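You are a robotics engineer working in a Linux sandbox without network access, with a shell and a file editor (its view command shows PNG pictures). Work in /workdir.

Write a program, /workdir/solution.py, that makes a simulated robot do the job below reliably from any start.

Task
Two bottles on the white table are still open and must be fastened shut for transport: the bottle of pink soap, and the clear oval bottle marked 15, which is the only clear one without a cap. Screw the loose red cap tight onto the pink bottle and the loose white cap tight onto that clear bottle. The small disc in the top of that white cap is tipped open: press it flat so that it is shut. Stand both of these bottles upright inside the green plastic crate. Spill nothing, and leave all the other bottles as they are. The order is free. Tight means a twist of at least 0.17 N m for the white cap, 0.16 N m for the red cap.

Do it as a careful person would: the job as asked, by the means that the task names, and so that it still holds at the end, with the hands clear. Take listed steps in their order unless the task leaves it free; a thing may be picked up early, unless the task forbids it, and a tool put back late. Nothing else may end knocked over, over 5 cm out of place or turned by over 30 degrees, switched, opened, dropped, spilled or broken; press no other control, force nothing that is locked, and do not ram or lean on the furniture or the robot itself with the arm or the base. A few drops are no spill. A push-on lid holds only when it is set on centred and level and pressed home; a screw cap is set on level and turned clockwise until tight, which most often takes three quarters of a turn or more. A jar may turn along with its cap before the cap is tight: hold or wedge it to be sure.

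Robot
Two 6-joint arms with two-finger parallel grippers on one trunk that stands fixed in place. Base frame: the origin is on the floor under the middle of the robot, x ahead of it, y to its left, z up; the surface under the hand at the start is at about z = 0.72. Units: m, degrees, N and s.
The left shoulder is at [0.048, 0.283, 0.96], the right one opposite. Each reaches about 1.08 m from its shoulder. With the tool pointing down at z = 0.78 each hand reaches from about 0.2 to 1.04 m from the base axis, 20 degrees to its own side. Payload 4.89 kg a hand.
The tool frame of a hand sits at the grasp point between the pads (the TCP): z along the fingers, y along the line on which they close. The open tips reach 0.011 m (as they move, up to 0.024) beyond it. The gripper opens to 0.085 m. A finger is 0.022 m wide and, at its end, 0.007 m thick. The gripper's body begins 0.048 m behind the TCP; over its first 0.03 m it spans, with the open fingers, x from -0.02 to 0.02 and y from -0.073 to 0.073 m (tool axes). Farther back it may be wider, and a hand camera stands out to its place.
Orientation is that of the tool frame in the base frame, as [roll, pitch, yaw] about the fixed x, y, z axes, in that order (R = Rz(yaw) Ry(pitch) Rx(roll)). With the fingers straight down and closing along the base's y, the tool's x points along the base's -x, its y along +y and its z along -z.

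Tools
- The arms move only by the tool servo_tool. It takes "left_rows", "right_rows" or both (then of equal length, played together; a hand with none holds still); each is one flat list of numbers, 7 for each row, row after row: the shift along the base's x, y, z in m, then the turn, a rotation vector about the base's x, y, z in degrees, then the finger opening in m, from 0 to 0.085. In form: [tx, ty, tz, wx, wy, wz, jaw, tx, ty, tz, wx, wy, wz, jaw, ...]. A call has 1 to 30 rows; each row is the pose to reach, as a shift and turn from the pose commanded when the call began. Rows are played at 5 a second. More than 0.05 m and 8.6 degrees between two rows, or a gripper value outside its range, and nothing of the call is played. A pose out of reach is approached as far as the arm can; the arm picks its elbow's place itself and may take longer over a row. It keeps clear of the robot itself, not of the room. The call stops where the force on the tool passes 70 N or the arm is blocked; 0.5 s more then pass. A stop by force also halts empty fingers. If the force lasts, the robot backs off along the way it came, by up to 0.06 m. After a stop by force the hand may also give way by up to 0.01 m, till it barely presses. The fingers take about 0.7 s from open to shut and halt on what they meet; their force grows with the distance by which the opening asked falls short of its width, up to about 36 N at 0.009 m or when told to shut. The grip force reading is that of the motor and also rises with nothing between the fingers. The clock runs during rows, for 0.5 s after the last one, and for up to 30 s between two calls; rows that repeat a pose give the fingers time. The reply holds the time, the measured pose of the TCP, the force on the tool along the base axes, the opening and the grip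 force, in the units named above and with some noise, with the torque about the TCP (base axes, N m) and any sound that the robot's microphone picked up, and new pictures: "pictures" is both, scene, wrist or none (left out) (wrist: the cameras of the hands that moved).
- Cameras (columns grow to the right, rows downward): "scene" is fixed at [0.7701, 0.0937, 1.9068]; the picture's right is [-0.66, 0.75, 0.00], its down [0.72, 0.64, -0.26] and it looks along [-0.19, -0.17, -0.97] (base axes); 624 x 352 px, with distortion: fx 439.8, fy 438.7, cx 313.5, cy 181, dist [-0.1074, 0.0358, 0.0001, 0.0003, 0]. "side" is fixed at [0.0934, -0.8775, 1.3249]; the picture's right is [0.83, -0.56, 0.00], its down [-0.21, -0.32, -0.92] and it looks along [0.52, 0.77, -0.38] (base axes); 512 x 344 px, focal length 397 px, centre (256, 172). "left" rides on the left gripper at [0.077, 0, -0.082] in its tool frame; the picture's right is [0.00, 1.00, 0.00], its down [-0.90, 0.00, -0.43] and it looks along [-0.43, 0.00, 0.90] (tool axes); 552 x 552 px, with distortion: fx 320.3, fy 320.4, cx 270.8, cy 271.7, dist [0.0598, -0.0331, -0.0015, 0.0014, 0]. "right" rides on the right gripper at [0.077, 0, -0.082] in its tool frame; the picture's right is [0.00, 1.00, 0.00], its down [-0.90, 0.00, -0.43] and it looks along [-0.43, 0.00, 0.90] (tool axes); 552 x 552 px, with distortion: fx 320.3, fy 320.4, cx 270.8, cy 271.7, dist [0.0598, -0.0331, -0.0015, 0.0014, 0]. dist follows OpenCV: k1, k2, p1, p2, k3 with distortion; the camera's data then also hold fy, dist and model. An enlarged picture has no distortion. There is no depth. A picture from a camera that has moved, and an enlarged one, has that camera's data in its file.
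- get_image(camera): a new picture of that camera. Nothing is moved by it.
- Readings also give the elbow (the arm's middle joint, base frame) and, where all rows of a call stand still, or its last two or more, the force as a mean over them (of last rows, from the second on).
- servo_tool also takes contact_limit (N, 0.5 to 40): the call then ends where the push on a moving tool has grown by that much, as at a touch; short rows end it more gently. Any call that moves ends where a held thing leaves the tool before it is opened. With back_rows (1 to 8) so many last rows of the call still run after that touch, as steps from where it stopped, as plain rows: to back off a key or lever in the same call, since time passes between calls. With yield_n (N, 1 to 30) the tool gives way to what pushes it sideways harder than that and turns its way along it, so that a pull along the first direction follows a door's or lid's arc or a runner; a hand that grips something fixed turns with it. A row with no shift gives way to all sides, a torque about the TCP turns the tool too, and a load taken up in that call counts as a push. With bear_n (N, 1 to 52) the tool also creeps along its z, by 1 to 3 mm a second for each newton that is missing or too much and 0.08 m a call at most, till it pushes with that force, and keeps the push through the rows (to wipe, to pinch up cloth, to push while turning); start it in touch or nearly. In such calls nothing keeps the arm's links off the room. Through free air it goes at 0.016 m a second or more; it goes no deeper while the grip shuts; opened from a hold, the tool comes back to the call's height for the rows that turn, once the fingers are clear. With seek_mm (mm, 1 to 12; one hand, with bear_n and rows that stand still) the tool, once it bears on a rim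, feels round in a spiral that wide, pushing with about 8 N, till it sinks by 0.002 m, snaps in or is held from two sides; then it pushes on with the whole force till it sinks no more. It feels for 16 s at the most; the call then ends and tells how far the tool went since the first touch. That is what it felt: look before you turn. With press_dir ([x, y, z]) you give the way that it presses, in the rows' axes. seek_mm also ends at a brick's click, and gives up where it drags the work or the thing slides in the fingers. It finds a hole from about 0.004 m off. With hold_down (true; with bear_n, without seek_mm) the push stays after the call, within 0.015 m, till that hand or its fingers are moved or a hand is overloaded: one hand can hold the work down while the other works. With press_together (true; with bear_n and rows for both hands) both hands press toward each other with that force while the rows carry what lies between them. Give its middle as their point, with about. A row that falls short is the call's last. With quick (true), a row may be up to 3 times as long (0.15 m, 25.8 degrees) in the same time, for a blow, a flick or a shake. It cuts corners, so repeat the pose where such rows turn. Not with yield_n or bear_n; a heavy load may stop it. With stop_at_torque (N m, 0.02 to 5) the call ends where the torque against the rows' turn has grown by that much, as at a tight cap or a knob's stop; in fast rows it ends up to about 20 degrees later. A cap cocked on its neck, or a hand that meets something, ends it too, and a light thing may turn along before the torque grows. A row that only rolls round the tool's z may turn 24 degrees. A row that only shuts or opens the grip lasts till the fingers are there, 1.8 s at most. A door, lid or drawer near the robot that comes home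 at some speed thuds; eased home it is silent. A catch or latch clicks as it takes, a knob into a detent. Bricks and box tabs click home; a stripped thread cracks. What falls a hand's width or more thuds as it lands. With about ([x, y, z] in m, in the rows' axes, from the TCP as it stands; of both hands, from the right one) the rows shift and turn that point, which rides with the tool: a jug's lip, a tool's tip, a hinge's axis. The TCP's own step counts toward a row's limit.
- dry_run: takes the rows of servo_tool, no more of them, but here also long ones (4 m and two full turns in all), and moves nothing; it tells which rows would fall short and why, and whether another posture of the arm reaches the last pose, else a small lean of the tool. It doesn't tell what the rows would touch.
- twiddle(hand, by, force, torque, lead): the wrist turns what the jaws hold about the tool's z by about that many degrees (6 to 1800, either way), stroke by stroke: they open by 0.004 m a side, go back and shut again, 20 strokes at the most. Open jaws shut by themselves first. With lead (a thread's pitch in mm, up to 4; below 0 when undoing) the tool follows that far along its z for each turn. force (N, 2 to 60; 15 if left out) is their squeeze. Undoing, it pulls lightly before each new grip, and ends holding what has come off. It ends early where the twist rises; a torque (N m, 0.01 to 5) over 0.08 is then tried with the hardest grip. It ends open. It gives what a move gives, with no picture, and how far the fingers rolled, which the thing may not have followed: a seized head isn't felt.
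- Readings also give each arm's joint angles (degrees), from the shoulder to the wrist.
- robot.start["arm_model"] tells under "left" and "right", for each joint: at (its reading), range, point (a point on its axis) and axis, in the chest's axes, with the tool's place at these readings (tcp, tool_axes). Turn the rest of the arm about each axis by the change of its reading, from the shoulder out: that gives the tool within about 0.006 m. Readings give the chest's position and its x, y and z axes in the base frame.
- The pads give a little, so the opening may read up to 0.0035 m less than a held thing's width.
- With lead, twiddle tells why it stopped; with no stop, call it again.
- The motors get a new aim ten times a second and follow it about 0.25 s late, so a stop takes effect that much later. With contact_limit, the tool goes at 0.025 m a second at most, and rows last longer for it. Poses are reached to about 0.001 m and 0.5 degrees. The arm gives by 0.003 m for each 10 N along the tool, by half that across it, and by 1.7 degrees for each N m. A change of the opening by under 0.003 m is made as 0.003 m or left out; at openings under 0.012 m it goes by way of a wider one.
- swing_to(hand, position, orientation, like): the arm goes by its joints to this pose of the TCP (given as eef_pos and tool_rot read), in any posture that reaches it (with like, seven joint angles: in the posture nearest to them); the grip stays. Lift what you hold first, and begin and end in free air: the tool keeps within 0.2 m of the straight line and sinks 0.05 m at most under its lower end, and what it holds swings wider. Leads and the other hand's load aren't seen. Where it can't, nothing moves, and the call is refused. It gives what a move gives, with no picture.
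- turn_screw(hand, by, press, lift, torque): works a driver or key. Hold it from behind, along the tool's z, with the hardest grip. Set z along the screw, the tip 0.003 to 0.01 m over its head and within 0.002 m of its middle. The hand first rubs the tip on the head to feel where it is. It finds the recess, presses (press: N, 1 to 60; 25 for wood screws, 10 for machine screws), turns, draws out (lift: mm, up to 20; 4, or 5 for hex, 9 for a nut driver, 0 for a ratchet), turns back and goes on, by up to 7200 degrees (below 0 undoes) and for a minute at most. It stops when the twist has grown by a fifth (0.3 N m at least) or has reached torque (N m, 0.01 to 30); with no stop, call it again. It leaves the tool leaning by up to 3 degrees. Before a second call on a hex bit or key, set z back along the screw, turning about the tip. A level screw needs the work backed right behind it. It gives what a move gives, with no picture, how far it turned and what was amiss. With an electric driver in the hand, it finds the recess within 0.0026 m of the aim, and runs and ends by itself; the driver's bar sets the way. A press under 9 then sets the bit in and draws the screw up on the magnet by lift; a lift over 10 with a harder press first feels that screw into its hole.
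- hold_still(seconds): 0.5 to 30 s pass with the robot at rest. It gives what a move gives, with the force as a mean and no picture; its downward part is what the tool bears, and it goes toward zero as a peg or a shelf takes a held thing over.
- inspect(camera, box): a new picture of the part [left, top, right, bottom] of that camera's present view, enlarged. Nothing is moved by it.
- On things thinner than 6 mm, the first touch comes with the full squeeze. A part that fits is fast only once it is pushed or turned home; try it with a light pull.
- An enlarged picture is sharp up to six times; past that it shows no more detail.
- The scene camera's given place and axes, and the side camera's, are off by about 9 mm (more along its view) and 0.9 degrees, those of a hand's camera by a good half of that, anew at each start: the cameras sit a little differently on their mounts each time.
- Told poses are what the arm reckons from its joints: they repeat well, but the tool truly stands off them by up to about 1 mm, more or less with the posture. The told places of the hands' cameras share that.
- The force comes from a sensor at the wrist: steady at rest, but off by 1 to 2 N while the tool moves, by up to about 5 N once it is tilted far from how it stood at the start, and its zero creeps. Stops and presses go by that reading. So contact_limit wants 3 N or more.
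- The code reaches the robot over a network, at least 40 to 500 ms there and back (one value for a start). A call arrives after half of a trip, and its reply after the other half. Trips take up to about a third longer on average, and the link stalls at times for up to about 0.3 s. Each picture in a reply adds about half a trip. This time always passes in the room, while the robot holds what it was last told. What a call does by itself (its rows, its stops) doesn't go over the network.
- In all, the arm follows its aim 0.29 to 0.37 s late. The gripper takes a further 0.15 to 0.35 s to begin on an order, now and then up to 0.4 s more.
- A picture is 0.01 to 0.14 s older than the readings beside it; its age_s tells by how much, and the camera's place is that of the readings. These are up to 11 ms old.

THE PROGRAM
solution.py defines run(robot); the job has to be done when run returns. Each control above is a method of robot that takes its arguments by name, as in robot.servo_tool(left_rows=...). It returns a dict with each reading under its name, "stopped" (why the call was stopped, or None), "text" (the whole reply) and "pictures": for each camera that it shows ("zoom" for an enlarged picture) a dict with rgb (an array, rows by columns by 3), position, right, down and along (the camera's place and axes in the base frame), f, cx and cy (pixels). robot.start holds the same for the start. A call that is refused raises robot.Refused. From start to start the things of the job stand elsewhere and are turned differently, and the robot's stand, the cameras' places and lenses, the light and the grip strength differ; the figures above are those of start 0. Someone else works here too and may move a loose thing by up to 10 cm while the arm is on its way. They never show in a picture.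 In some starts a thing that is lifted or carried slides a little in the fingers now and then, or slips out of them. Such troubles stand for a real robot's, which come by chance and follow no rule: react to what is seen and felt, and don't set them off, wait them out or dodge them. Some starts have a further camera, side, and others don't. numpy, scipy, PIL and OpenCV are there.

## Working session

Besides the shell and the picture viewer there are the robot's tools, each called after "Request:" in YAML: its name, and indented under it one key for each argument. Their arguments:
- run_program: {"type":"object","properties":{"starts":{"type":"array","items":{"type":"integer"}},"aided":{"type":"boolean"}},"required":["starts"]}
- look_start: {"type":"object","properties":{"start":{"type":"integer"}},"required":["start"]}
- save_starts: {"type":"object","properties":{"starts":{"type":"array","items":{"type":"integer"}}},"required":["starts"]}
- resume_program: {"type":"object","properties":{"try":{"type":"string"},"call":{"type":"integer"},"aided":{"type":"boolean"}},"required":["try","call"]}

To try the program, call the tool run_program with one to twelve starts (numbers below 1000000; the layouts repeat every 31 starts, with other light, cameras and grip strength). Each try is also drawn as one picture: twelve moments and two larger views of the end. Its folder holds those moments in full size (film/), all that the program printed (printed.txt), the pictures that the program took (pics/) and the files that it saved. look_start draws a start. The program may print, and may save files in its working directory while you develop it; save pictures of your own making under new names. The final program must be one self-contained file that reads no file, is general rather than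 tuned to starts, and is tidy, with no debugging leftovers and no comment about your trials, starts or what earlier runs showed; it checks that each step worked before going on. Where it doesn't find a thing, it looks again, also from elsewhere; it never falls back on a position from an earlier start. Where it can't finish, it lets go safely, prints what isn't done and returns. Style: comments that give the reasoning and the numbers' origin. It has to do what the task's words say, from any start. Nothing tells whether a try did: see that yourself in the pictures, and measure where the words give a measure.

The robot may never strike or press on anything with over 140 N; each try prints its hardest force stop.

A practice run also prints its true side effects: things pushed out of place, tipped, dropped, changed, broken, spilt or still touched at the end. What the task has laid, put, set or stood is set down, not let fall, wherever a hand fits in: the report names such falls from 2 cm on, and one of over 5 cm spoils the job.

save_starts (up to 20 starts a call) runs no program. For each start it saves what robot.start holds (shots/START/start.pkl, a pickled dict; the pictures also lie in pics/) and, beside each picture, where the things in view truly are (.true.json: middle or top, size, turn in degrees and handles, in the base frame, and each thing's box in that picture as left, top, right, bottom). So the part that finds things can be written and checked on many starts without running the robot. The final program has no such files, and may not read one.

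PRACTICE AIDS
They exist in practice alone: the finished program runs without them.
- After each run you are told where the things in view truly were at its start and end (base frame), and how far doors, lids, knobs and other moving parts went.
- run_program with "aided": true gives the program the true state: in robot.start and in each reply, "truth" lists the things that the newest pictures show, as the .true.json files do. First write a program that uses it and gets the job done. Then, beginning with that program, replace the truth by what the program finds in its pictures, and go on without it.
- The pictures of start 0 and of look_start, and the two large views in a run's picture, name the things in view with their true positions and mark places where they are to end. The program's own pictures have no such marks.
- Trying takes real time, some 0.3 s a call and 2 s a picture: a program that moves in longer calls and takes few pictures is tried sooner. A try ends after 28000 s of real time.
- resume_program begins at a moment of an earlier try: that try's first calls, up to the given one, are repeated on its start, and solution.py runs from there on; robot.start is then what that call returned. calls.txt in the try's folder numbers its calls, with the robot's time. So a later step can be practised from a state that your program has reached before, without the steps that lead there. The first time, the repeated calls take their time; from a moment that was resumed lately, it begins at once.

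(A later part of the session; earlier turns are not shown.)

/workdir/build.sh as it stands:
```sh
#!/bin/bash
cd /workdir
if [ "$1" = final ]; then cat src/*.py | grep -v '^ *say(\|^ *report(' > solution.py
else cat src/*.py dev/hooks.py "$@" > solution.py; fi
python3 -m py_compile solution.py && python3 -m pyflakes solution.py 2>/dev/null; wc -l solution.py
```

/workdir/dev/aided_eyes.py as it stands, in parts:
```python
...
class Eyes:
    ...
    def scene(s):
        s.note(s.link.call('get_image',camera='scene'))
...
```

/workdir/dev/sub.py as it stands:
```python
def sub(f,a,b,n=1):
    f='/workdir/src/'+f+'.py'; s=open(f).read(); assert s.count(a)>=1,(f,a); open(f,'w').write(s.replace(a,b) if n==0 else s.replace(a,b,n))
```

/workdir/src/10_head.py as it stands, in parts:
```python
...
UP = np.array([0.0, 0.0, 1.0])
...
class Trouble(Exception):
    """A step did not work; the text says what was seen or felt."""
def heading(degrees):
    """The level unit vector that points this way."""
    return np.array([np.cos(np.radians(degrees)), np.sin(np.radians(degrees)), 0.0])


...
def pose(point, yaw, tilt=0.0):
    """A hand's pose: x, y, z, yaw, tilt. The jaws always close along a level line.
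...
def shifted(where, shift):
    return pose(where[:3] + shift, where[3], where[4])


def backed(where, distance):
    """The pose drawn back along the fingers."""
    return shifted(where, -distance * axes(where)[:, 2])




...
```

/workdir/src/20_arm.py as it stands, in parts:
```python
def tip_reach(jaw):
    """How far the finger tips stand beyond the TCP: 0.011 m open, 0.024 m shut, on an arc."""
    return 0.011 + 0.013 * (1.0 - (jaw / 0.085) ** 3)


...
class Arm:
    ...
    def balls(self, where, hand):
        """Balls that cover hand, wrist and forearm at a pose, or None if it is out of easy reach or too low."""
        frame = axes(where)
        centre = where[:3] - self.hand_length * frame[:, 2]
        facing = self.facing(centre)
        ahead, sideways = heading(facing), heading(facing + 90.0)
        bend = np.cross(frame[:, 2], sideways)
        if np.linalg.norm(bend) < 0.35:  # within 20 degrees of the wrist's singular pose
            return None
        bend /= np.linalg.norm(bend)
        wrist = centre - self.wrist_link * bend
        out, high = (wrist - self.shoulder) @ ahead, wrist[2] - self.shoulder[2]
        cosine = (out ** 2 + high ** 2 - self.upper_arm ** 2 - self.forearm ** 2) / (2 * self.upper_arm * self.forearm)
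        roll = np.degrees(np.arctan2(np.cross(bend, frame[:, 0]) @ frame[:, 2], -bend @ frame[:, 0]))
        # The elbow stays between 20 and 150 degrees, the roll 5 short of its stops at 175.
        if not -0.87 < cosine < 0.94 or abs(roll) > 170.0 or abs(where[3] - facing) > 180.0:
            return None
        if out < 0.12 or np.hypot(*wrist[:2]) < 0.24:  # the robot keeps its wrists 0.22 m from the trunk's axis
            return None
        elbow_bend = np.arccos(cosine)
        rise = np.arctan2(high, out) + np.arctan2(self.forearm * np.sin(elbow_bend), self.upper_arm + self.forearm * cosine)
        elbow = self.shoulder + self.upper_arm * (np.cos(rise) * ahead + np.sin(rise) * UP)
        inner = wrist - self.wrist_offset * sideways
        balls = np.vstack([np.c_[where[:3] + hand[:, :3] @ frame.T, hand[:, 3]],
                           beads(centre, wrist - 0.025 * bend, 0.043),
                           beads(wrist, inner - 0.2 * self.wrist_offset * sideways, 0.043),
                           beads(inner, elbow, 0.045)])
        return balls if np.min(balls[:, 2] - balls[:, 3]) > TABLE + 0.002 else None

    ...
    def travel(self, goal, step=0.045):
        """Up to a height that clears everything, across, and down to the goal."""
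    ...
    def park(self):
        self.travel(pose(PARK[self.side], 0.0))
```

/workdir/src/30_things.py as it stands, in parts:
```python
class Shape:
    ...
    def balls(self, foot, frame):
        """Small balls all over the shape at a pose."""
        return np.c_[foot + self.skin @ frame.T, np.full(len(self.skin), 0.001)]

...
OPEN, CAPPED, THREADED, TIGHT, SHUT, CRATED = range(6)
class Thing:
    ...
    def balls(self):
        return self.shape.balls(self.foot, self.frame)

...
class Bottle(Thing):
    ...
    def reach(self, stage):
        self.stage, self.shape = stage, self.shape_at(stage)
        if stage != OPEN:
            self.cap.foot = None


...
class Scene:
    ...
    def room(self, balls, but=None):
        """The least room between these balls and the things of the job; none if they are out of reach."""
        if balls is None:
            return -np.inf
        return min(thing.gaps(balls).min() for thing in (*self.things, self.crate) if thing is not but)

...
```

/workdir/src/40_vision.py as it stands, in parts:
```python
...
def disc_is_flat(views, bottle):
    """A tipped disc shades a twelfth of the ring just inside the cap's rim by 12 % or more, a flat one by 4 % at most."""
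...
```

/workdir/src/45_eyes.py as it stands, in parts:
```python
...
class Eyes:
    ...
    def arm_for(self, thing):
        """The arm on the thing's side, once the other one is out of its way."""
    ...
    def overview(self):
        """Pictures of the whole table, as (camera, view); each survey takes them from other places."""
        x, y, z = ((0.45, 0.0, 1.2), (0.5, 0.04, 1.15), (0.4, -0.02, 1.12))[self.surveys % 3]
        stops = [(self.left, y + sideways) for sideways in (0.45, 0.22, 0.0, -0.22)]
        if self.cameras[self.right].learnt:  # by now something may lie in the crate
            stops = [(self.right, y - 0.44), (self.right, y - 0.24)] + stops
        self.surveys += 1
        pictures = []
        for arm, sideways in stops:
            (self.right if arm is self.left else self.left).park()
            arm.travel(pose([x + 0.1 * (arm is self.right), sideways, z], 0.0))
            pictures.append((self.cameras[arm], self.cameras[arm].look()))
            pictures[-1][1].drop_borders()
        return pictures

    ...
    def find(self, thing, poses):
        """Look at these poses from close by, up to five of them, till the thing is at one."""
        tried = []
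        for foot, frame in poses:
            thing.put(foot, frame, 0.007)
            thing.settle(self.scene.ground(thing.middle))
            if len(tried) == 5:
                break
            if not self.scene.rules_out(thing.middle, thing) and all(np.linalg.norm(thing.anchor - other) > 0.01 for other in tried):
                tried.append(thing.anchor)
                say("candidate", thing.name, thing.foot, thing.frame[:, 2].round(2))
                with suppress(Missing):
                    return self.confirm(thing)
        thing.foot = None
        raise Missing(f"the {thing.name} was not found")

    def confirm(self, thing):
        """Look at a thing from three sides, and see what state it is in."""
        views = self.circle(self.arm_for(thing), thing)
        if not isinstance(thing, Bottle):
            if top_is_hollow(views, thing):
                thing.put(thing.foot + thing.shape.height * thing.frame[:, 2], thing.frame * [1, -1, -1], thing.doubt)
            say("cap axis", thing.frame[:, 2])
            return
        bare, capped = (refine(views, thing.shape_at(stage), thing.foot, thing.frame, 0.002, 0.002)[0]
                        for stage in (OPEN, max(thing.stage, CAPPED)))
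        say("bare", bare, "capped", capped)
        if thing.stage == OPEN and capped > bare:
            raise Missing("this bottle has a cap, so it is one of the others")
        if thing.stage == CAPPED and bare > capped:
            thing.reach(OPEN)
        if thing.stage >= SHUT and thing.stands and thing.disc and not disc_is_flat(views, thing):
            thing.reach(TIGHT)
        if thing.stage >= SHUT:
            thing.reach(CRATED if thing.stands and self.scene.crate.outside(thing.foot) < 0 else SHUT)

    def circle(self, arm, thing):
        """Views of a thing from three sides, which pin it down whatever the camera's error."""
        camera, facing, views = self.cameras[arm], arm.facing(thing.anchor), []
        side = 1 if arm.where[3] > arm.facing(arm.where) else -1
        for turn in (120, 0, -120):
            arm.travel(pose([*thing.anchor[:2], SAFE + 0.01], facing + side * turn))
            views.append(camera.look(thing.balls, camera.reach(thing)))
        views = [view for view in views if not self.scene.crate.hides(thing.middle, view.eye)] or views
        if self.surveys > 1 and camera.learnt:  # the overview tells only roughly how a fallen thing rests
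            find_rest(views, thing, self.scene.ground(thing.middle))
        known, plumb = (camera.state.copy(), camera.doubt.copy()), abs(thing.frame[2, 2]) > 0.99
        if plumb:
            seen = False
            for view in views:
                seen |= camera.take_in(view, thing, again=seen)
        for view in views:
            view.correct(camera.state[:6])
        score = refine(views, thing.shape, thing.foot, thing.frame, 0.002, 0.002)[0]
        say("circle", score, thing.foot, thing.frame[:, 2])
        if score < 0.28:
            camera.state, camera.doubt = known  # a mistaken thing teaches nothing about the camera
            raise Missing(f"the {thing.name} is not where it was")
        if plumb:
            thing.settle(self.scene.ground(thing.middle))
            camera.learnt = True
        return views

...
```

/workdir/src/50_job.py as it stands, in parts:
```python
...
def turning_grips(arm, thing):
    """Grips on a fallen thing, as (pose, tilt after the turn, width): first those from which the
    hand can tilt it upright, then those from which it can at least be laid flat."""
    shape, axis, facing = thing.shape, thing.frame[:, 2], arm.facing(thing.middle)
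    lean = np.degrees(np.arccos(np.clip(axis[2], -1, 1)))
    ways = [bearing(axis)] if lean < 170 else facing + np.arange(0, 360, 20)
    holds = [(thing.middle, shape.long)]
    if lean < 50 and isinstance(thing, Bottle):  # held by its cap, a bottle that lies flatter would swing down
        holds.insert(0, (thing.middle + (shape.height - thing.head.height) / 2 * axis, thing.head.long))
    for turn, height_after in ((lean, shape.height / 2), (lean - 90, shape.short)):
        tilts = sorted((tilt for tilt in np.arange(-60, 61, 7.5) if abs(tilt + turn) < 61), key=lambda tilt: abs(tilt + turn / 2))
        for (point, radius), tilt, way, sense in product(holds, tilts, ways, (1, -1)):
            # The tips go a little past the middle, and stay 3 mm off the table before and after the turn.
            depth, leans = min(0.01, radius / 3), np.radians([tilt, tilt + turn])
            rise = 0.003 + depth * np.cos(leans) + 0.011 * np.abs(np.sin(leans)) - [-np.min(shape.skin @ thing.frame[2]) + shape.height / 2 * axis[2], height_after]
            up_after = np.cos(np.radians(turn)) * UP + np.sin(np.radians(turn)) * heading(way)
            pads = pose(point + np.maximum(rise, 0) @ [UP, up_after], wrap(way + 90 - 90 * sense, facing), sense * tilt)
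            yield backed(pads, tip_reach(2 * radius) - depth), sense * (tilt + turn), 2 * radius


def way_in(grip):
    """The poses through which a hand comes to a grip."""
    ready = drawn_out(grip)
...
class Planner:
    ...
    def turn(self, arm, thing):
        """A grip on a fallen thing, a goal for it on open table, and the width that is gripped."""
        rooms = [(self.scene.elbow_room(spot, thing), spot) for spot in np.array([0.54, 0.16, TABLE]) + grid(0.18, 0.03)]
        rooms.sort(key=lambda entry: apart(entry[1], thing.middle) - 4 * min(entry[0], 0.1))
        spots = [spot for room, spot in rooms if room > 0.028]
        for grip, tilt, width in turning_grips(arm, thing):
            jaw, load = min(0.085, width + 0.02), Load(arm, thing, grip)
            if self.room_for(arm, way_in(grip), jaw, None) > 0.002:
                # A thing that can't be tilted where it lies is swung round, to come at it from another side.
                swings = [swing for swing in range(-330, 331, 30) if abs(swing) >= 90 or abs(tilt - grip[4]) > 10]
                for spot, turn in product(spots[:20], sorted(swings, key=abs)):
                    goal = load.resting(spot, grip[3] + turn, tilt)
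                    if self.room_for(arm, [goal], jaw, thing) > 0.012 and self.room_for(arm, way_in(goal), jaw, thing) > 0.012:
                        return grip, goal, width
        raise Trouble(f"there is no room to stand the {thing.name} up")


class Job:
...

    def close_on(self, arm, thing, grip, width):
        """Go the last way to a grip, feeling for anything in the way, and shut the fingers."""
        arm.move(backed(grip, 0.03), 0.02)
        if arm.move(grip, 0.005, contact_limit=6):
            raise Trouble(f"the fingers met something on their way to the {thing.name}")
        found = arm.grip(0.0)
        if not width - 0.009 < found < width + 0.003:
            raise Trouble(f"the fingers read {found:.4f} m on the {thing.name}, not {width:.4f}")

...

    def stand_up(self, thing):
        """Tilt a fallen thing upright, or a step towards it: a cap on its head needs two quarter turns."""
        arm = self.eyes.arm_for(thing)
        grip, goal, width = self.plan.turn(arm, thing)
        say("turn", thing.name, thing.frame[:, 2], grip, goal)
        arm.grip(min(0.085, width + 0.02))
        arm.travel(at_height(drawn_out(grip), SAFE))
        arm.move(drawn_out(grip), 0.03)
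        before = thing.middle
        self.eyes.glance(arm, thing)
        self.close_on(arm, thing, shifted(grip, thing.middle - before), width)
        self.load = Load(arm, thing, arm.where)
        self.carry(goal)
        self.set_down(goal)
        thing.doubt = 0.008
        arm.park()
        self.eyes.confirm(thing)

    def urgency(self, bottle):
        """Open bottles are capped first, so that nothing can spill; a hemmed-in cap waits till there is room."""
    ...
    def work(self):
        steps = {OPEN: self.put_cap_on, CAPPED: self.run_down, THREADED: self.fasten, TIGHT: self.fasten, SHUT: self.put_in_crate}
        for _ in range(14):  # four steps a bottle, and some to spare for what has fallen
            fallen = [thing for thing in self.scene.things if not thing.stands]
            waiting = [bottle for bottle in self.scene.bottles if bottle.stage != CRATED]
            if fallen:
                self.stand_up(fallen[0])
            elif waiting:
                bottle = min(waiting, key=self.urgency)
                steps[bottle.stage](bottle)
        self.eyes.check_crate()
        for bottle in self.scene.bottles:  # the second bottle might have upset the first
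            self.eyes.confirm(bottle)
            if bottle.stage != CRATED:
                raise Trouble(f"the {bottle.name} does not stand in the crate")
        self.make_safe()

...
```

View /workdir/dev/m1.png

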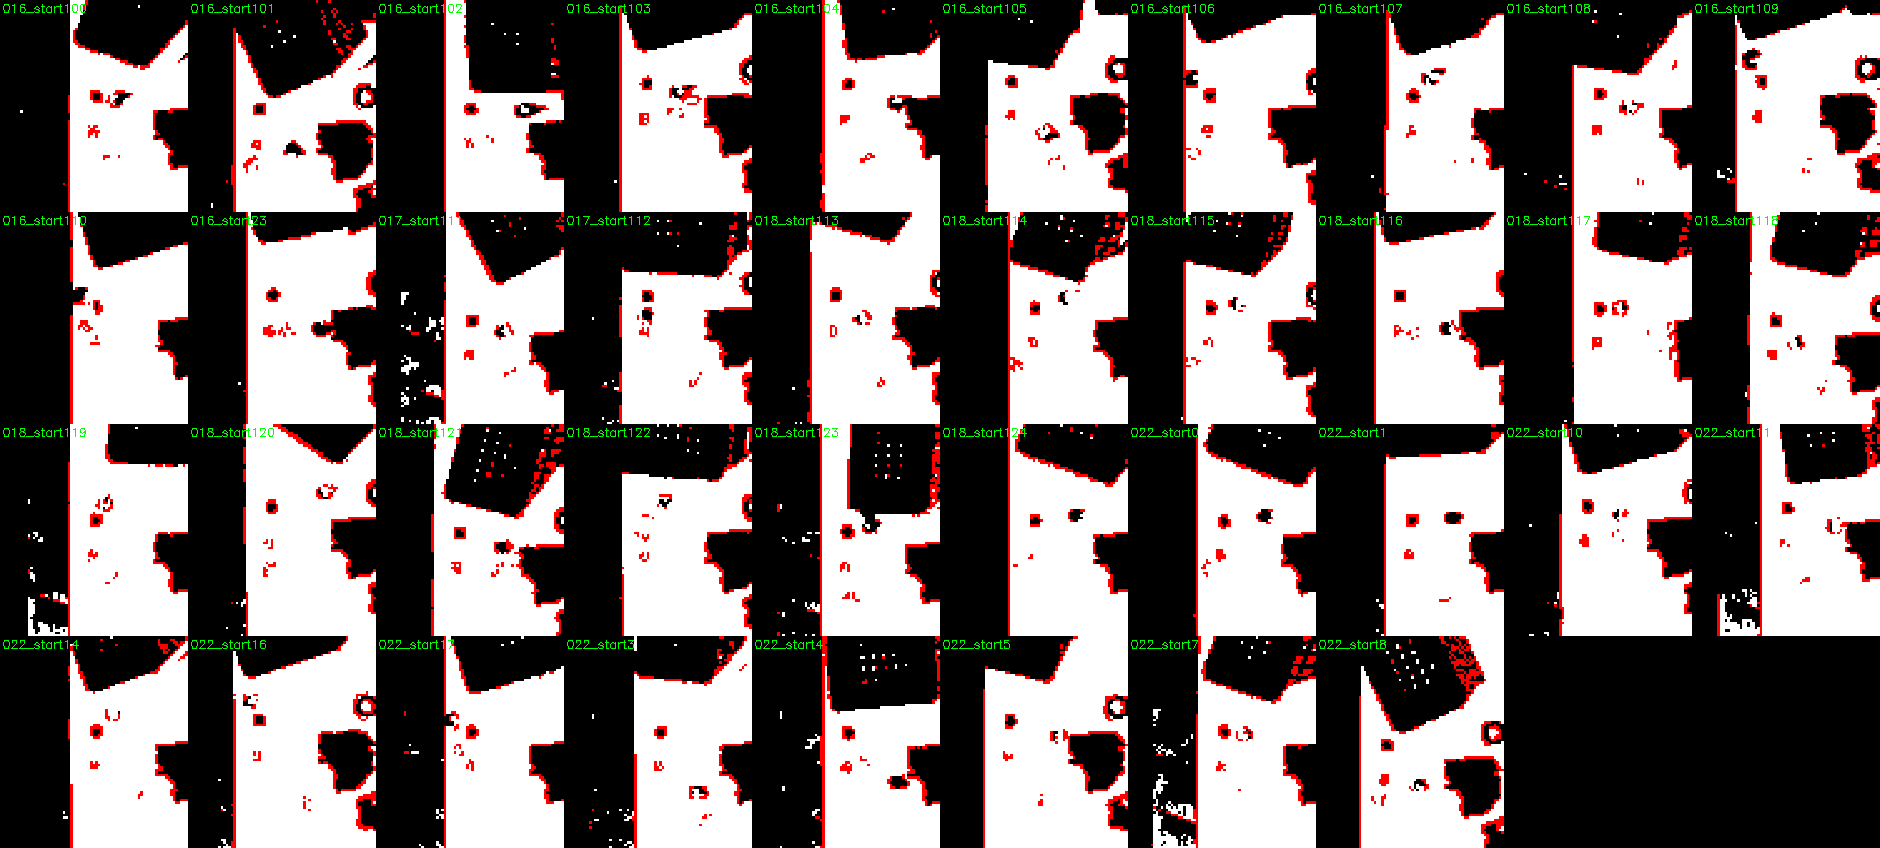

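```bash
cd /workdir/dev; cat > ed1.py <<'E'
from sub import sub
sub('45_eyes','''            arm.travel(pose([x + 0.1 * (arm is self.right), sideways, z], 0.0))
''','''            arm.travel(pose([x + 0.1 * (arm is self.right), sideways, z], 0.0))
            arm.grip(0.085)  # shut fingers would stand in the middle of the picture
''')
sub('45_eyes','''        if score < 0.28:
''','''        if score < (0.28 if thing.shape.tall else 0.35):  # a cap's short outline is more easily matched by chance
''')
sub('45_eyes','up to five of them','up to eight of them')
sub('45_eyes','len(tried) == 5','len(tried) == 8')
sub('50_job','''    hand can tilt it upright, then those from which it can at least be laid flat."""''','''    hand can tilt it upright, then lay it flat, then at least take it to where there is more room."""''')
sub('50_job','''            yield backed(pads, tip_reach(2 * radius) - depth), sense * (tilt + turn), 2 * radius
''','''            yield backed(pads, tip_reach(2 * radius) - depth), sense * (tilt + turn), 2 * radius
    for tilt, yaw in product((0, 15, -15, 30, -30), facing + np.arange(-165, 166, 15)) if not shape.tall else []:
        width = np.ptp(thing.balls[:, :3] @ heading(yaw + 90))
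        yield backed(pose(thing.middle + 0.003 * UP, yaw, tilt), tip_reach(width) - 0.005), tilt, width
''')
sub('50_job','''        """A grip on a fallen thing, a goal for it on open table, and the width that is gripped."""''','''        """A grip on a fallen thing, a goal for it on open table, and the width that is gripped; or None."""''')
sub('50_job','''        raise Trouble(f"there is no room to stand the {thing.name} up")
''','''        return None
''')
sub('50_job','''    def close_on(self, arm, thing, grip, width):''','''    def close_on(self, arm, thing, grip, width, play=0.009):''')
sub('50_job','''width - 0.009 < found''','''width - play < found''')
sub('50_job','''    def stand_up(self, thing):
        """Tilt a fallen thing upright, or a step towards it: a cap on its head needs two quarter turns."""
        arm = self.eyes.arm_for(thing)
        grip, goal, width = self.plan.turn(arm, thing)
''','''    def stand_up(self, thing):
        """Tilt a fallen thing upright, or a step towards it: a cap on its head needs two quarter turns.

        Tells whether there was room for that.
        """
        arm = self.eyes.arm_for(thing)
        plan = self.plan.turn(arm, thing)
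        if not plan:
            return False
        grip, goal, width = plan
''')
sub('50_job','''shifted(grip, thing.middle - before), width)
''','''shifted(grip, thing.middle - before), width, play=width - 0.015)
''')
sub('50_job','''        arm.park()
        self.eyes.confirm(thing)
''','''        arm.park()
        self.eyes.confirm(thing)
        return True
''')
sub('50_job','''            fallen = [thing for thing in self.scene.things if not thing.stands]
            waiting = [bottle for bottle in self.scene.bottles if bottle.stage != CRATED]
            if fallen:
                self.stand_up(fallen[0])
            elif waiting:
                bottle = min(waiting, key=self.urgency)
                steps[bottle.stage](bottle)
''','''            fallen = [thing for thing in self.scene.things if not thing.stands]
            if any(map(self.stand_up, fallen)):
                continue
            # Where a fallen thing is hemmed in, the other bottle goes first; that may make room.
            waiting = [bottle for bottle in self.scene.bottles if bottle.stage != CRATED and not {bottle, bottle.cap} & set(fallen)]
            if waiting:
                bottle = min(waiting, key=self.urgency)
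                steps[bottle.stage](bottle)
            elif fallen:
                raise Trouble(f"there is no room to stand the {fallen[0].name} up")
''')
sub('45_eyes','''        if thing.stage >= SHUT and thing.stands and thing.disc and not disc_is_flat(views, thing):
            thing.reach(TIGHT)
''','''        if thing.stage >= SHUT and thing.disc and not (thing.stands and disc_is_flat(views, thing)):
            thing.reach(TIGHT)  # a fall may jolt the disc by less than shows, so it is pressed again
''')
E
python3 ed1.py; cd ..; ./build.sh
```

```text
1429 solution.py
```

```bash
cd /workdir/runs; ls 022_start3; cat 022_start3/printed.txt; cat 022_start16/printed.txt | head -20; grep -n "set on\|FORCED\|run down\|touch down\|weight\|slide" 022_start3/log.txt 022_start16/log.txt
```

```text
calls.txt
data.pkl
film
film.png
log.txt
pics
printed.txt
solution.py
trace.txt
[(np.str_('white cap'), 'put_cap_on', 0, 0.7148731161789943), (np.str_('pink bottle'), 'put_in_crate', 0, 0.3423761018804381)]
Starting over from a fresh look: forced drop.
   t 135.7 pic 28 ['work', 'put_cap_on', 'travel', 'move', '_dropping']
Starting over from a fresh look: forced drop.
   t 550.3 pic 83 ['work', 'put_in_crate', 'carry', 'move', '_dropping']
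Both bottles are shut and stand in the crate.
t 730.4 cpu 29 pics 114
[(np.str_('oval bottle'), 'put_in_crate', 0, 0.43408645441731913)]
Starting over from a fresh look: forced drop.
   t 338.5 pic 48 ['work', 'put_in_crate', 'carry', 'move', '_dropping']
Starting over from a fresh look: the pink bottle was not found.
   t 364.4 pic 57 ['survey', 'find']
Starting over from a fresh look: the pink bottle was not found.
   t 390.7 pic 63 ['survey', 'find']
Starting over from a fresh look: the pink bottle was not found.
   t 418.5 pic 69 ['survey', 'find']
Starting over from a fresh look: the pink bottle was not found.
   t 448.6 pic 75 ['survey', 'find']
Starting over from a fresh look: the pink bottle was not found.
   t 474.9 pic 81 ['survey', 'find']
Starting over from a fresh look: the pink bottle was not found.
   t 503.6 pic 87 ['survey', 'find']
Starting over from a fresh look: the pink bottle was not found.
   t 534.1 pic 93 ['survey', 'find']
Starting over from a fresh look: the pink bottle was not found.
   t 562.2 pic 99 ['survey', 'find']
Starting over from a fresh look: the pink bottle was not found.
022_start3/log.txt:42:  69.5 pic 20 follow_slide
022_start3/log.txt:43:  69.5 slide red cap 0.9 [-0.   0.1 -0.3]
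022_start3/log.txt:44:  74.4 set on depth 12.4 aside [0. 0. 0.]
022_start3/log.txt:46:  89.6 run down [ 0.4  0.6 -1.9] [-0.03 -0.11  0.05]
022_start3/log.txt:49: 110.2 run down [ 1.1  0.1 -1.6] [-0.05  0.08  0.1 ]
022_start3/log.txt:55: 130.8 FORCED DROP white cap 7 10
022_start3/log.txt:122: 205.9 touch down True [ 0.2 -0.6  1. ]
022_start3/log.txt:133: 240.8 pic 55 follow_slide
022_start3/log.txt:134: 240.8 slide white cap 0.73 [-0.  -0.5 -1.5]
022_start3/log.txt:135: 246.1 set on depth 12.3 aside [0. 0. 0.]
022_start3/log.txt:137: 261.7 run down [ 0.   0.  -2.4] [-0.1  -0.17  0.03]
022_start3/log.txt:140: 282.4 run down [ 0.3  0.5 -1.4] [-0.05 -0.02  0.06]
022_start3/log.txt:144: 302.1 weight oval bottle 2.1
022_start3/log.txt:145: 311.8 touch down True [0.6 0.3 0.3]
022_start3/log.txt:166: 430.0 weight oval bottle 2.1
022_start3/log.txt:167: 446.2 touch down True [-0.3  0.   0.2]
022_start3/log.txt:171: 467.3 weight pink bottle 3.3
022_start3/log.txt:172: 473.6 touch down True [ 0.3 -0.3  0.4]
022_start3/log.txt:183: 541.3 weight pink bottle 2.8
022_start3/log.txt:184: 543.7 FORCED DROP pink bottle 6 20
022_start3/log.txt:214: 639.2 touch down True [0.1 0.7 1.2]
022_start3/log.txt:224: 689.8 weight pink bottle 3.0
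022_start3/log.txt:225: 703.5 touch down True [-0.4 -0.5  0. ]
022_start16/log.txt:42:  67.6 pic 20 follow_slide
022_start16/log.txt:43:  67.6 slide red cap 1.08 [0.  0.9 0. ]
022_start16/log.txt:44:  72.8 set on depth 12.2 aside [0. 0. 0.]
022_start16/log.txt:46:  88.8 run down [ 0.9 -0.5 -2.2] [-0.11  0.06  0.05]
022_start16/log.txt:49: 110.1 run down [-0.4 -0.5 -1.5] [0.08 0.04 0.03]
022_start16/log.txt:56: 136.1 pic 29 follow_slide
022_start16/log.txt:57: 136.1 slide white cap 0.75 [-0.  -0.2 -1.2]
022_start16/log.txt:58: 141.6 set on depth 12.2 aside [0. 0. 0.]
022_start16/log.txt:60: 157.5 run down [ 1.1  0.7 -2.4] [-0.06 -0.07  0.04]
022_start16/log.txt:63: 178.6 run down [-0.6  0.  -1.5] [0.13 0.1  0.04]
022_start16/log.txt:67: 196.9 weight oval bottle 1.0
022_start16/log.txt:68: 203.8 touch down True [ 0.5 -0.6  0.2]
022_start16/log.txt:89: 329.0 weight oval bottle 1.9
022_start16/log.txt:90: 331.4 FORCED DROP oval bottle 9 22
```

Request:
run_program:
  starts: [3,16,2,6,100,107,110,23,113,117,9,12]
  aided: true

```text
start 3: the program ran to its end; ended at 470 s after 308 calls; force stops 0; side effects: none; picture: runs/023_start3/film.png
truly, at the start (base frame, m): pink soap bottle middle [0.654, 0.319, 0.792], turned 165.0 degrees; oil bottle middle [0.698, 0.439, 0.797], turned 140.0 degrees; first oil bottle press disc middle [0.5, 0.22, 0.745], turned to 22.0 degrees (shut 0.0, open 22.0); plastic crate middle [0.582, -0.337, 0.805], turned -83.0 degrees; white cap middle [0.5, 0.22, 0.731], turned -90.0 degrees
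truly, at the end (base frame, m): pink soap bottle middle [0.571, -0.27, 0.804], turned -5.0 degrees; oil bottle middle [0.59, -0.411, 0.809], turned -88.0 degrees; first oil bottle press disc middle [0.59, -0.411, 0.894], turned to 0.0 degrees (shut 0.0, open 22.0); plastic crate middle [0.582, -0.337, 0.805], turned -83.0 degrees; white cap middle [0.59, -0.411, 0.88], turned -21.0 degrees
truly, parts that move: first oil bottle press disc turns from 0 (shut) to 22 (open) degrees: 22 at the start, -0 to 22 on the way, 0 at the end; near sanitiser bottle press disc turns from 0 (shut) to 22 (open) degrees: 14 at the start, 14 to 14 on the way, 14 at the end; second oil bottle press disc turns from 0 (shut) to 22 (open) degrees: 0 at the start, 0 to 0 on the way, 0 at the end; fourth oil bottle press disc turns from 0 (shut) to 22 (open) degrees: 0 at the start, 0 to 0 on the way, 0 at the end
Both bottles are shut and stand in the crate.
t 470.4 cpu 13 pics 66

start 16: the program ran to its end; ended at 618 s after 410 calls; force stops 0; side effects: none; picture: runs/023_start16/film.png
truly, at the start (base frame, m): pink soap bottle middle [0.369, -0.049, 0.792], turned 73.0 degrees; oil bottle middle [0.601, 0.367, 0.797], turned -111.0 degrees; first oil bottle press disc middle [0.4, 0.17, 0.745], turned to 22.0 degrees (shut 0.0, open 22.0); plastic crate middle [0.506, -0.349, 0.805], turned 162.0 degrees; near sanitiser bottle press disc middle [0.911, 0.272, 0.882], turned to 14.0 degrees (shut 0.0, open 22.0); white cap middle [0.912, 0.272, 0.868], turned -52.0 degrees; white cap middle [0.4, 0.17, 0.731], turned -90.0 degrees
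truly, at the end (base frame, m): pink soap bottle middle [0.569, -0.372, 0.804], turned -94.0 degrees; oil bottle middle [0.435, -0.33, 0.809], turned 88.0 degrees; first oil bottle press disc middle [0.435, -0.33, 0.894], turned to 0.0 degrees (shut 0.0, open 22.0); plastic crate middle [0.506, -0.349, 0.805], turned 162.0 degrees; white cap middle [0.435, -0.33, 0.88], turned 49.0 degrees; red cap middle [0.569, -0.372, 0.87], turned 9.0 degrees
truly, parts that move: first oil bottle press disc turns from 0 (shut) to 22 (open) degrees: 22 at the start, -0 to 22 on the way, 0 at the end; near sanitiser bottle press disc turns from 0 (shut) to 22 (open) degrees: 14 at the start, 14 to 14 on the way, 14 at the end; fourth oil bottle press disc turns from 0 (shut) to 22 (open) degrees: 0 at the start, 0 to 0 on the way, 0 at the end; second oil bottle press disc turns from 0 (shut) to 22 (open) degrees: 0 at the start, 0 to 0 on the way, 0 at the end
Starting over from a fresh look: the white cap went -0.0012 m over the neck.
   t 190.2 pic 30 ['work', 'put_cap_on']
Both bottles are shut and stand in the crate.
t 618.1 cpu 27 pics 84

start 2: the program ran to its end; ended at 452 s after 294 calls; force stops 0; side effects: none; picture: runs/023_start2/film.png
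truly, at the start (base frame, m): pink soap bottle middle [0.547, 0.194, 0.792], turned 136.0 degrees; oil bottle middle [0.446, 0.155, 0.797], turned -63.0 degrees; first oil bottle press disc middle [0.4, 0.22, 0.745], turned to 22.0 degrees (shut 0.0, open 22.0); plastic crate middle [0.514, -0.213, 0.805], turned -134.0 degrees; white cap middle [0.4, 0.22, 0.731], turned -90.0 degrees
truly, at the end (base frame, m): pink soap bottle middle [0.557, -0.158, 0.804], turned -32.0 degrees; oil bottle middle [0.461, -0.261, 0.809], turned 93.0 degrees; first oil bottle press disc middle [0.461, -0.261, 0.894], turned to 0.0 degrees (shut 0.0, open 22.0); plastic crate middle [0.514, -0.213, 0.805], turned -134.0 degrees; white cap middle [0.461, -0.261, 0.88], turned -26.0 degrees
truly, parts that move: first oil bottle press disc turns from 0 (shut) to 22 (open) degrees: 22 at the start, -0 to 22 on the way, 0 at the end; second oil bottle press disc turns from 0 (shut) to 22 (open) degrees: 0 at the start, 0 to 0 on the way, 0 at the end; near sanitiser bottle press disc turns from 0 (shut) to 22 (open) degrees: 14 at the start, 14 to 14 on the way, 14 at the end; third oil bottle press disc turns from 0 (shut) to 22 (open) degrees: 0 at the start, 0 to 0 on the way, 0 at the end; fourth oil bottle press disc turns from 0 (shut) to 22 (open) degrees: 0 at the start, 0 to 0 on the way, 0 at the end; eighth oil bottle press disc turns from 0 (shut) to 22 (open) degrees: 0 at the start, 0 to 0 on the way, 0 at the end; far sanitiser bottle press disc turns from 0 (shut) to 22 (open) degrees: 0 at the start, 0 to 0 on the way, 0 at the end
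Both bottles are shut and stand in the crate.
t 452.1 cpu 12 pics 67

start 6: the program ran to its end; ended at 535 s after 308 calls; force stops 0; side effects: none; picture: runs/023_start6/film.png
truly, at the start (base frame, m): pink soap bottle middle [0.527, 0.041, 0.792], turned -13.0 degrees; oil bottle middle [0.656, 0.383, 0.797], turned 9.0 degrees; first oil bottle press disc middle [0.45, 0.17, 0.745], turned to 22.0 degrees (shut 0.0, open 22.0); plastic crate middle [0.518, -0.27, 0.805], turned -90.0 degrees
truly, at the end (base frame, m): pink soap bottle middle [0.522, -0.2, 0.804], turned 176.0 degrees; oil bottle middle [0.521, -0.339, 0.809], turned -91.0 degrees; first oil bottle press disc middle [0.521, -0.339, 0.894], turned to 0.0 degrees (shut 0.0, open 22.0); plastic crate middle [0.518, -0.27, 0.805], turned -90.0 degrees; white cap middle [0.521, -0.339, 0.88], turned 110.0 degrees
truly, parts that move: first oil bottle press disc turns from 0 (shut) to 22 (open) degrees: 22 at the start, -0 to 22 on the way, 0 at the end; second oil bottle press disc turns from 0 (shut) to 22 (open) degrees: 0 at the start, 0 to 0 on the way, 0 at the end; near sanitiser bottle press disc turns from 0 (shut) to 22 (open) degrees: 14 at the start, 14 to 14 on the way, 14 at the end; third oil bottle press disc turns from 0 (shut) to 22 (open) degrees: 0 at the start, 0 to 0 on the way, 0 at the end
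Both bottles are shut and stand in the crate.
t 534.6 cpu 13 pics 66

start 100: the program ran to its end; ended at 505 s after 311 calls; force stops 0; side effects: none; picture: runs/023_start100/film.png
truly, at the start (base frame, m): pink soap bottle middle [0.588, 0.088, 0.792], turned -106.0 degrees; oil bottle middle [0.577, 0.335, 0.797], turned 32.0 degrees; first oil bottle press disc middle [0.5, 0.22, 0.745], turned to 22.0 degrees (shut 0.0, open 22.0); plastic crate middle [0.635, -0.278, 0.805], turned -70.0 degrees; near sanitiser bottle press disc middle [1.011, 0.322, 0.882], turned to 14.0 degrees (shut 0.0, open 22.0); white cap middle [1.012, 0.322, 0.868], turned -52.0 degrees
truly, at the end (base frame, m): pink soap bottle middle [0.654, -0.347, 0.804], turned 87.0 degrees; oil bottle middle [0.608, -0.214, 0.809], turned -89.0 degrees; first oil bottle press disc middle [0.608, -0.214, 0.894], turned to 0.3 degrees (shut 0.0, open 22.0); plastic crate middle [0.635, -0.278, 0.805], turned -70.0 degrees
truly, parts that move: first oil bottle press disc turns from 0 (shut) to 22 (open) degrees: 22 at the start, -0 to 22 on the way, 0.3 at the end; near sanitiser bottle press disc turns from 0 (shut) to 22 (open) degrees: 14 at the start, 14 to 14 on the way, 14 at the end; second oil bottle press disc turns from 0 (shut) to 22 (open) degrees: 0 at the start, 0 to 0 on the way, 0 at the end; third oil bottle press disc turns from 0 (shut) to 22 (open) degrees: 0 at the start, 0 to 0 on the way, 0 at the end
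Both bottles are shut and stand in the crate.
t 505.3 cpu 12 pics 67

start 107: the program ran to its end; ended at 454 s after 305 calls; force stops 0; side effects: none; picture: runs/023_start107/film.png
truly, at the start (base frame, m): pink soap bottle middle [0.574, 0.009, 0.792], turned -169.0 degrees; oil bottle middle [0.697, 0.32, 0.797], turned -102.0 degrees; first oil bottle press disc middle [0.5, 0.22, 0.745], turned to 22.0 degrees (shut 0.0, open 22.0); plastic crate middle [0.563, -0.319, 0.805], turned 72.0 degrees; white cap middle [0.5, 0.22, 0.731], turned -90.0 degrees
truly, at the end (base frame, m): pink soap bottle middle [0.581, -0.251, 0.804], turned 23.0 degrees; oil bottle middle [0.538, -0.385, 0.809], turned 87.0 degrees; first oil bottle press disc middle [0.538, -0.385, 0.894], turned to 0.0 degrees (shut 0.0, open 22.0); plastic crate middle [0.563, -0.319, 0.805], turned 72.0 degrees; white cap middle [0.538, -0.385, 0.88], turned 25.0 degrees
truly, parts that move: first oil bottle press disc turns from 0 (shut) to 22 (open) degrees: 22 at the start, 0 to 22 on the way, 0 at the end; third oil bottle press disc turns from 0 (shut) to 22 (open) degrees: 0 at the start, 0 to 0 on the way, 0 at the end; near sanitiser bottle press disc turns from 0 (shut) to 22 (open) degrees: 14 at the start, 14 to 14 on the way, 14 at the end; second oil bottle press disc turns from 0 (shut) to 22 (open) degrees: 0 at the start, 0 to 0 on the way, 0 at the end; fourth oil bottle press disc turns from 0 (shut) to 22 (open) degrees: 0 at the start, 0 to 0 on the way, 0 at the end
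Both bottles are shut and stand in the crate.
t 453.7 cpu 12 pics 66

start 110: the program ran to its end; ended at 473 s after 304 calls; force stops 0; side effects: none; picture: runs/023_start110/film.png
truly, at the start (base frame, m): pink soap bottle middle [0.428, 0.036, 0.792], turned 2.0 degrees; oil bottle middle [0.456, 0.154, 0.797], turned -109.0 degrees; first oil bottle press disc middle [0.5, 0.22, 0.745], turned to 22.0 degrees (shut 0.0, open 22.0); plastic crate middle [0.656, -0.276, 0.805], turned 163.0 degrees
truly, at the end (base frame, m): pink soap bottle middle [0.722, -0.296, 0.804], turned -166.0 degrees; oil bottle middle [0.589, -0.255, 0.809], turned 89.0 degrees; first oil bottle press disc middle [0.589, -0.255, 0.894], turned to 0.5 degrees (shut 0.0, open 22.0); plastic crate middle [0.656, -0.276, 0.805], turned 163.0 degrees
truly, parts that move: first oil bottle press disc turns from 0 (shut) to 22 (open) degrees: 22 at the start, 0.4 to 22 on the way, 0.5 at the end; third oil bottle press disc turns from 0 (shut) to 22 (open) degrees: 0 at the start, 0 to 0 on the way, 0 at the end; eighth oil bottle press disc turns from 0 (shut) to 22 (open) degrees: 0 at the start, 0 to 0 on the way, 0 at the end; ninth oil bottle press disc turns from 0 (shut) to 22 (open) degrees: 0 at the start, 0 to 0 on the way, 0 at the end
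Both bottles are shut and stand in the crate.
t 473.2 cpu 11 pics 66

start 23: the program ran to its end; ended at 699 s after 439 calls; force stops 0; side effects: none; picture: runs/023_start23/film.png
truly, at the start (base frame, m): pink soap bottle middle [0.649, 0.159, 0.792], turned 6.0 degrees; oil bottle middle [0.515, 0.174, 0.797], turned -125.0 degrees; first oil bottle press disc middle [0.45, 0.17, 0.745], turned to 22.0 degrees (shut 0.0, open 22.0); plastic crate middle [0.576, -0.371, 0.805], turned -11.0 degrees; white cap middle [0.45, 0.17, 0.731], turned -90.0 degrees
truly, at the end (base frame, m): pink soap bottle middle [0.507, -0.358, 0.804], turned -162.0 degrees; oil bottle middle [0.644, -0.383, 0.809], turned 88.0 degrees; first oil bottle press disc middle [0.644, -0.383, 0.894], turned to 0.0 degrees (shut 0.0, open 22.0); plastic crate middle [0.576, -0.371, 0.805], turned -11.0 degrees; red cap middle [0.507, -0.358, 0.87], turned 33.0 degrees
truly, parts that move: first oil bottle press disc turns from 0 (shut) to 22 (open) degrees: 22 at the start, -0 to 22 on the way, 0 at the end; second oil bottle press disc turns from 0 (shut) to 22 (open) degrees: 0 at the start, 0 to 0 on the way, 0 at the end; near sanitiser bottle press disc turns from 0 (shut) to 22 (open) degrees: 14 at the start, 14 to 14 on the way, 14 at the end; third oil bottle press disc turns from 0 (shut) to 22 (open) degrees: 0 at the start, 0 to 0 on the way, 0 at the end; fourth oil bottle press disc turns from 0 (shut) to 22 (open) degrees: 0 at the start, 0 to 0 on the way, 0 at the end
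Starting over from a fresh look: the right arm stopped in row 8 (right hand): the held thing left the tool; the commanded pose is now the measured one.
   t 416.7 pic 57 ['work', 'put_in_crate', 'carry', 'move', 'play']
Both bottles are shut and stand in the crate.
t 698.6 cpu 35 pics 95

start 113: the program ran to its end; ended at 482 s after 287 calls; force stops 0; side effects: none; picture: runs/023_start113/film.png
truly, at the start (base frame, m): pink soap bottle middle [0.564, 0.121, 0.792], turned -13.0 degrees; oil bottle middle [0.661, 0.379, 0.797], turned -72.0 degrees; first oil bottle press disc middle [0.45, 0.17, 0.745], turned to 22.0 degrees (shut 0.0, open 22.0); plastic crate middle [0.531, -0.386, 0.805], turned -164.0 degrees
truly, at the end (base frame, m): pink soap bottle middle [0.593, -0.368, 0.804], turned -165.0 degrees; oil bottle middle [0.458, -0.407, 0.809], turned 91.0 degrees; first oil bottle press disc middle [0.458, -0.407, 0.894], turned to 0.0 degrees (shut 0.0, open 22.0); plastic crate middle [0.531, -0.386, 0.805], turned -164.0 degrees; white cap middle [0.458, -0.407, 0.88], turned 10.0 degrees; red cap middle [0.593, -0.368, 0.87], turned 27.0 degrees
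truly, parts that move: first oil bottle press disc turns from 0 (shut) to 22 (open) degrees: 22 at the start, -0 to 22 on the way, 0 at the end; second oil bottle press disc turns from 0 (shut) to 22 (open) degrees: 0 at the start, 0 to 0 on the way, 0 at the end; near sanitiser bottle press disc turns from 0 (shut) to 22 (open) degrees: 14 at the start, 14 to 14 on the way, 14 at the end; third oil bottle press disc turns from 0 (shut) to 22 (open) degrees: 0 at the start, 0 to 0 on the way, 0 at the end; fourth oil bottle press disc turns from 0 (shut) to 22 (open) degrees: 0 at the start, 0 to 0 on the way, 0 at the end
Both bottles are shut and stand in the crate.
t 482.2 cpu 12 pics 65

start 117: the program ran to its end; ended at 506 s after 303 calls; force stops 0; side effects: none; picture: runs/023_start117/film.png
truly, at the start (base frame, m): pink soap bottle middle [0.588, 0.076, 0.792], turned -126.0 degrees; oil bottle middle [0.711, 0.164, 0.797], turned 101.0 degrees; first oil bottle press disc middle [0.5, 0.22, 0.745], turned to 22.0 degrees (shut 0.0, open 22.0); plastic crate middle [0.681, -0.334, 0.805], turned 102.0 degrees
truly, at the end (base frame, m): pink soap bottle middle [0.695, -0.407, 0.804], turned 67.0 degrees; oil bottle middle [0.665, -0.268, 0.809], turned -89.0 degrees; first oil bottle press disc middle [0.665, -0.268, 0.894], turned to 0.0 degrees (shut 0.0, open 22.0); plastic crate middle [0.681, -0.334, 0.805], turned 102.0 degrees
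truly, parts that move: first oil bottle press disc turns from 0 (shut) to 22 (open) degrees: 22 at the start, -0 to 22 on the way, 0 at the end; second oil bottle press disc turns from 0 (shut) to 22 (open) degrees: 0 at the start, 0 to 0 on the way, 0 at the end; third oil bottle press disc turns from 0 (shut) to 22 (open) degrees: 0 at the start, 0 to 0 on the way, 0 at the end; near sanitiser bottle press disc turns from 0 (shut) to 22 (open) degrees: 14 at the start, 14 to 14 on the way, 14 at the end
Both bottles are shut and stand in the crate.
t 505.7 cpu 12 pics 66

start 9: the program ran to its end; ended at 520 s after 314 calls; force stops 0; side effects: none; picture: runs/023_start9/film.png
truly, at the start (base frame, m): pink soap bottle middle [0.722, 0.135, 0.792], turned -58.0 degrees; oil bottle middle [0.569, 0.26, 0.797], turned -50.0 degrees; first oil bottle press disc middle [0.5, 0.27, 0.745], turned to 22.0 degrees (shut 0.0, open 22.0); plastic crate middle [0.655, -0.152, 0.805], turned -93.0 degrees; white cap middle [0.5, 0.27, 0.731], turned -90.0 degrees
truly, at the end (base frame, m): pink soap bottle middle [0.659, -0.081, 0.804], turned 132.0 degrees; oil bottle middle [0.653, -0.223, 0.809], turned 94.0 degrees; first oil bottle press disc middle [0.653, -0.223, 0.894], turned to 0.0 degrees (shut 0.0, open 22.0); plastic crate middle [0.655, -0.152, 0.805], turned -93.0 degrees
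truly, parts that move: first oil bottle press disc turns from 0 (shut) to 22 (open) degrees: 22 at the start, 0 to 22 on the way, 0 at the end; second oil bottle press disc turns from 0 (shut) to 22 (open) degrees: 0 at the start, 0 to 0 on the way, 0 at the end; third oil bottle press disc turns from 0 (shut) to 22 (open) degrees: 0 at the start, 0 to 0 on the way, 0 at the end; far sanitiser bottle press disc turns from 0 (shut) to 22 (open) degrees: 0 at the start, 0 to 0 on the way, 0 at the end; fifth oil bottle press disc turns from 0 (shut) to 22 (open) degrees: 0 at the start, 0 to 0 on the way, 0 at the end; near sanitiser bottle press disc turns from 0 (shut) to 22 (open) degrees: 14 at the start, 14 to 14 on the way, 14 at the end; eighth oil bottle press disc turns from 0 (shut) to 22 (open) degrees: 0 at the start, 0 to 0 on the way, 0 at the end
Both bottles are shut and stand in the crate.
t 519.7 cpu 12 pics 67

start 12: the program ran to its end; ended at 608 s after 342 calls; force stops 0; side effects: none; picture: runs/023_start12/film.png
truly, at the start (base frame, m): pink soap bottle middle [0.541, 0.236, 0.792], turned -46.0 degrees; oil bottle middle [0.588, 0.358, 0.797], turned -136.0 degrees; first oil bottle press disc middle [0.4, 0.17, 0.745], turned to 22.0 degrees (shut 0.0, open 22.0); plastic crate middle [0.441, -0.246, 0.805], turned -82.0 degrees; red cap middle [0.41, 0.03, 0.73], turned -90.0 degrees; third oil bottle press disc middle [0.908, -0.048, 0.882], turned to 0.0 degrees (shut 0.0, open 22.0); white cap middle [0.908, -0.048, 0.868], turned -86.0 degrees
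truly, at the end (base frame, m): pink soap bottle middle [0.429, -0.179, 0.804], turned 149.0 degrees; oil bottle middle [0.447, -0.318, 0.809], turned 93.0 degrees; first oil bottle press disc middle [0.447, -0.318, 0.894], turned to 0.0 degrees (shut 0.0, open 22.0); plastic crate middle [0.441, -0.246, 0.805], turned -82.0 degrees; white cap middle [0.447, -0.318, 0.88], turned 78.0 degrees
truly, parts that move: first oil bottle press disc turns from 0 (shut) to 22 (open) degrees: 22 at the start, -0 to 22 on the way, 0 at the end; third oil bottle press disc turns from 0 (shut) to 22 (open) degrees: 0 at the start, 0 to 0 on the way, 0 at the end; near sanitiser bottle press disc turns from 0 (shut) to 22 (open) degrees: 14 at the start, 14 to 14 on the way, 14 at the end; second oil bottle press disc turns from 0 (shut) to 22 (open) degrees: 0 at the start, 0 to 0 on the way, 0 at the end; fourth oil bottle press disc turns from 0 (shut) to 22 (open) degrees: 0 at the start, 0 to 0 on the way, 0 at the end
Starting over from a fresh look: the right arm stopped in row 4 (right hand): the held thing left the tool; the commanded pose is now the measured one.
   t 470.8 pic 56 ['work', 'put_in_crate', 'carry', 'move', 'play']
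Both bottles are shut and stand in the crate.
t 608.1 cpu 23 pics 80
```

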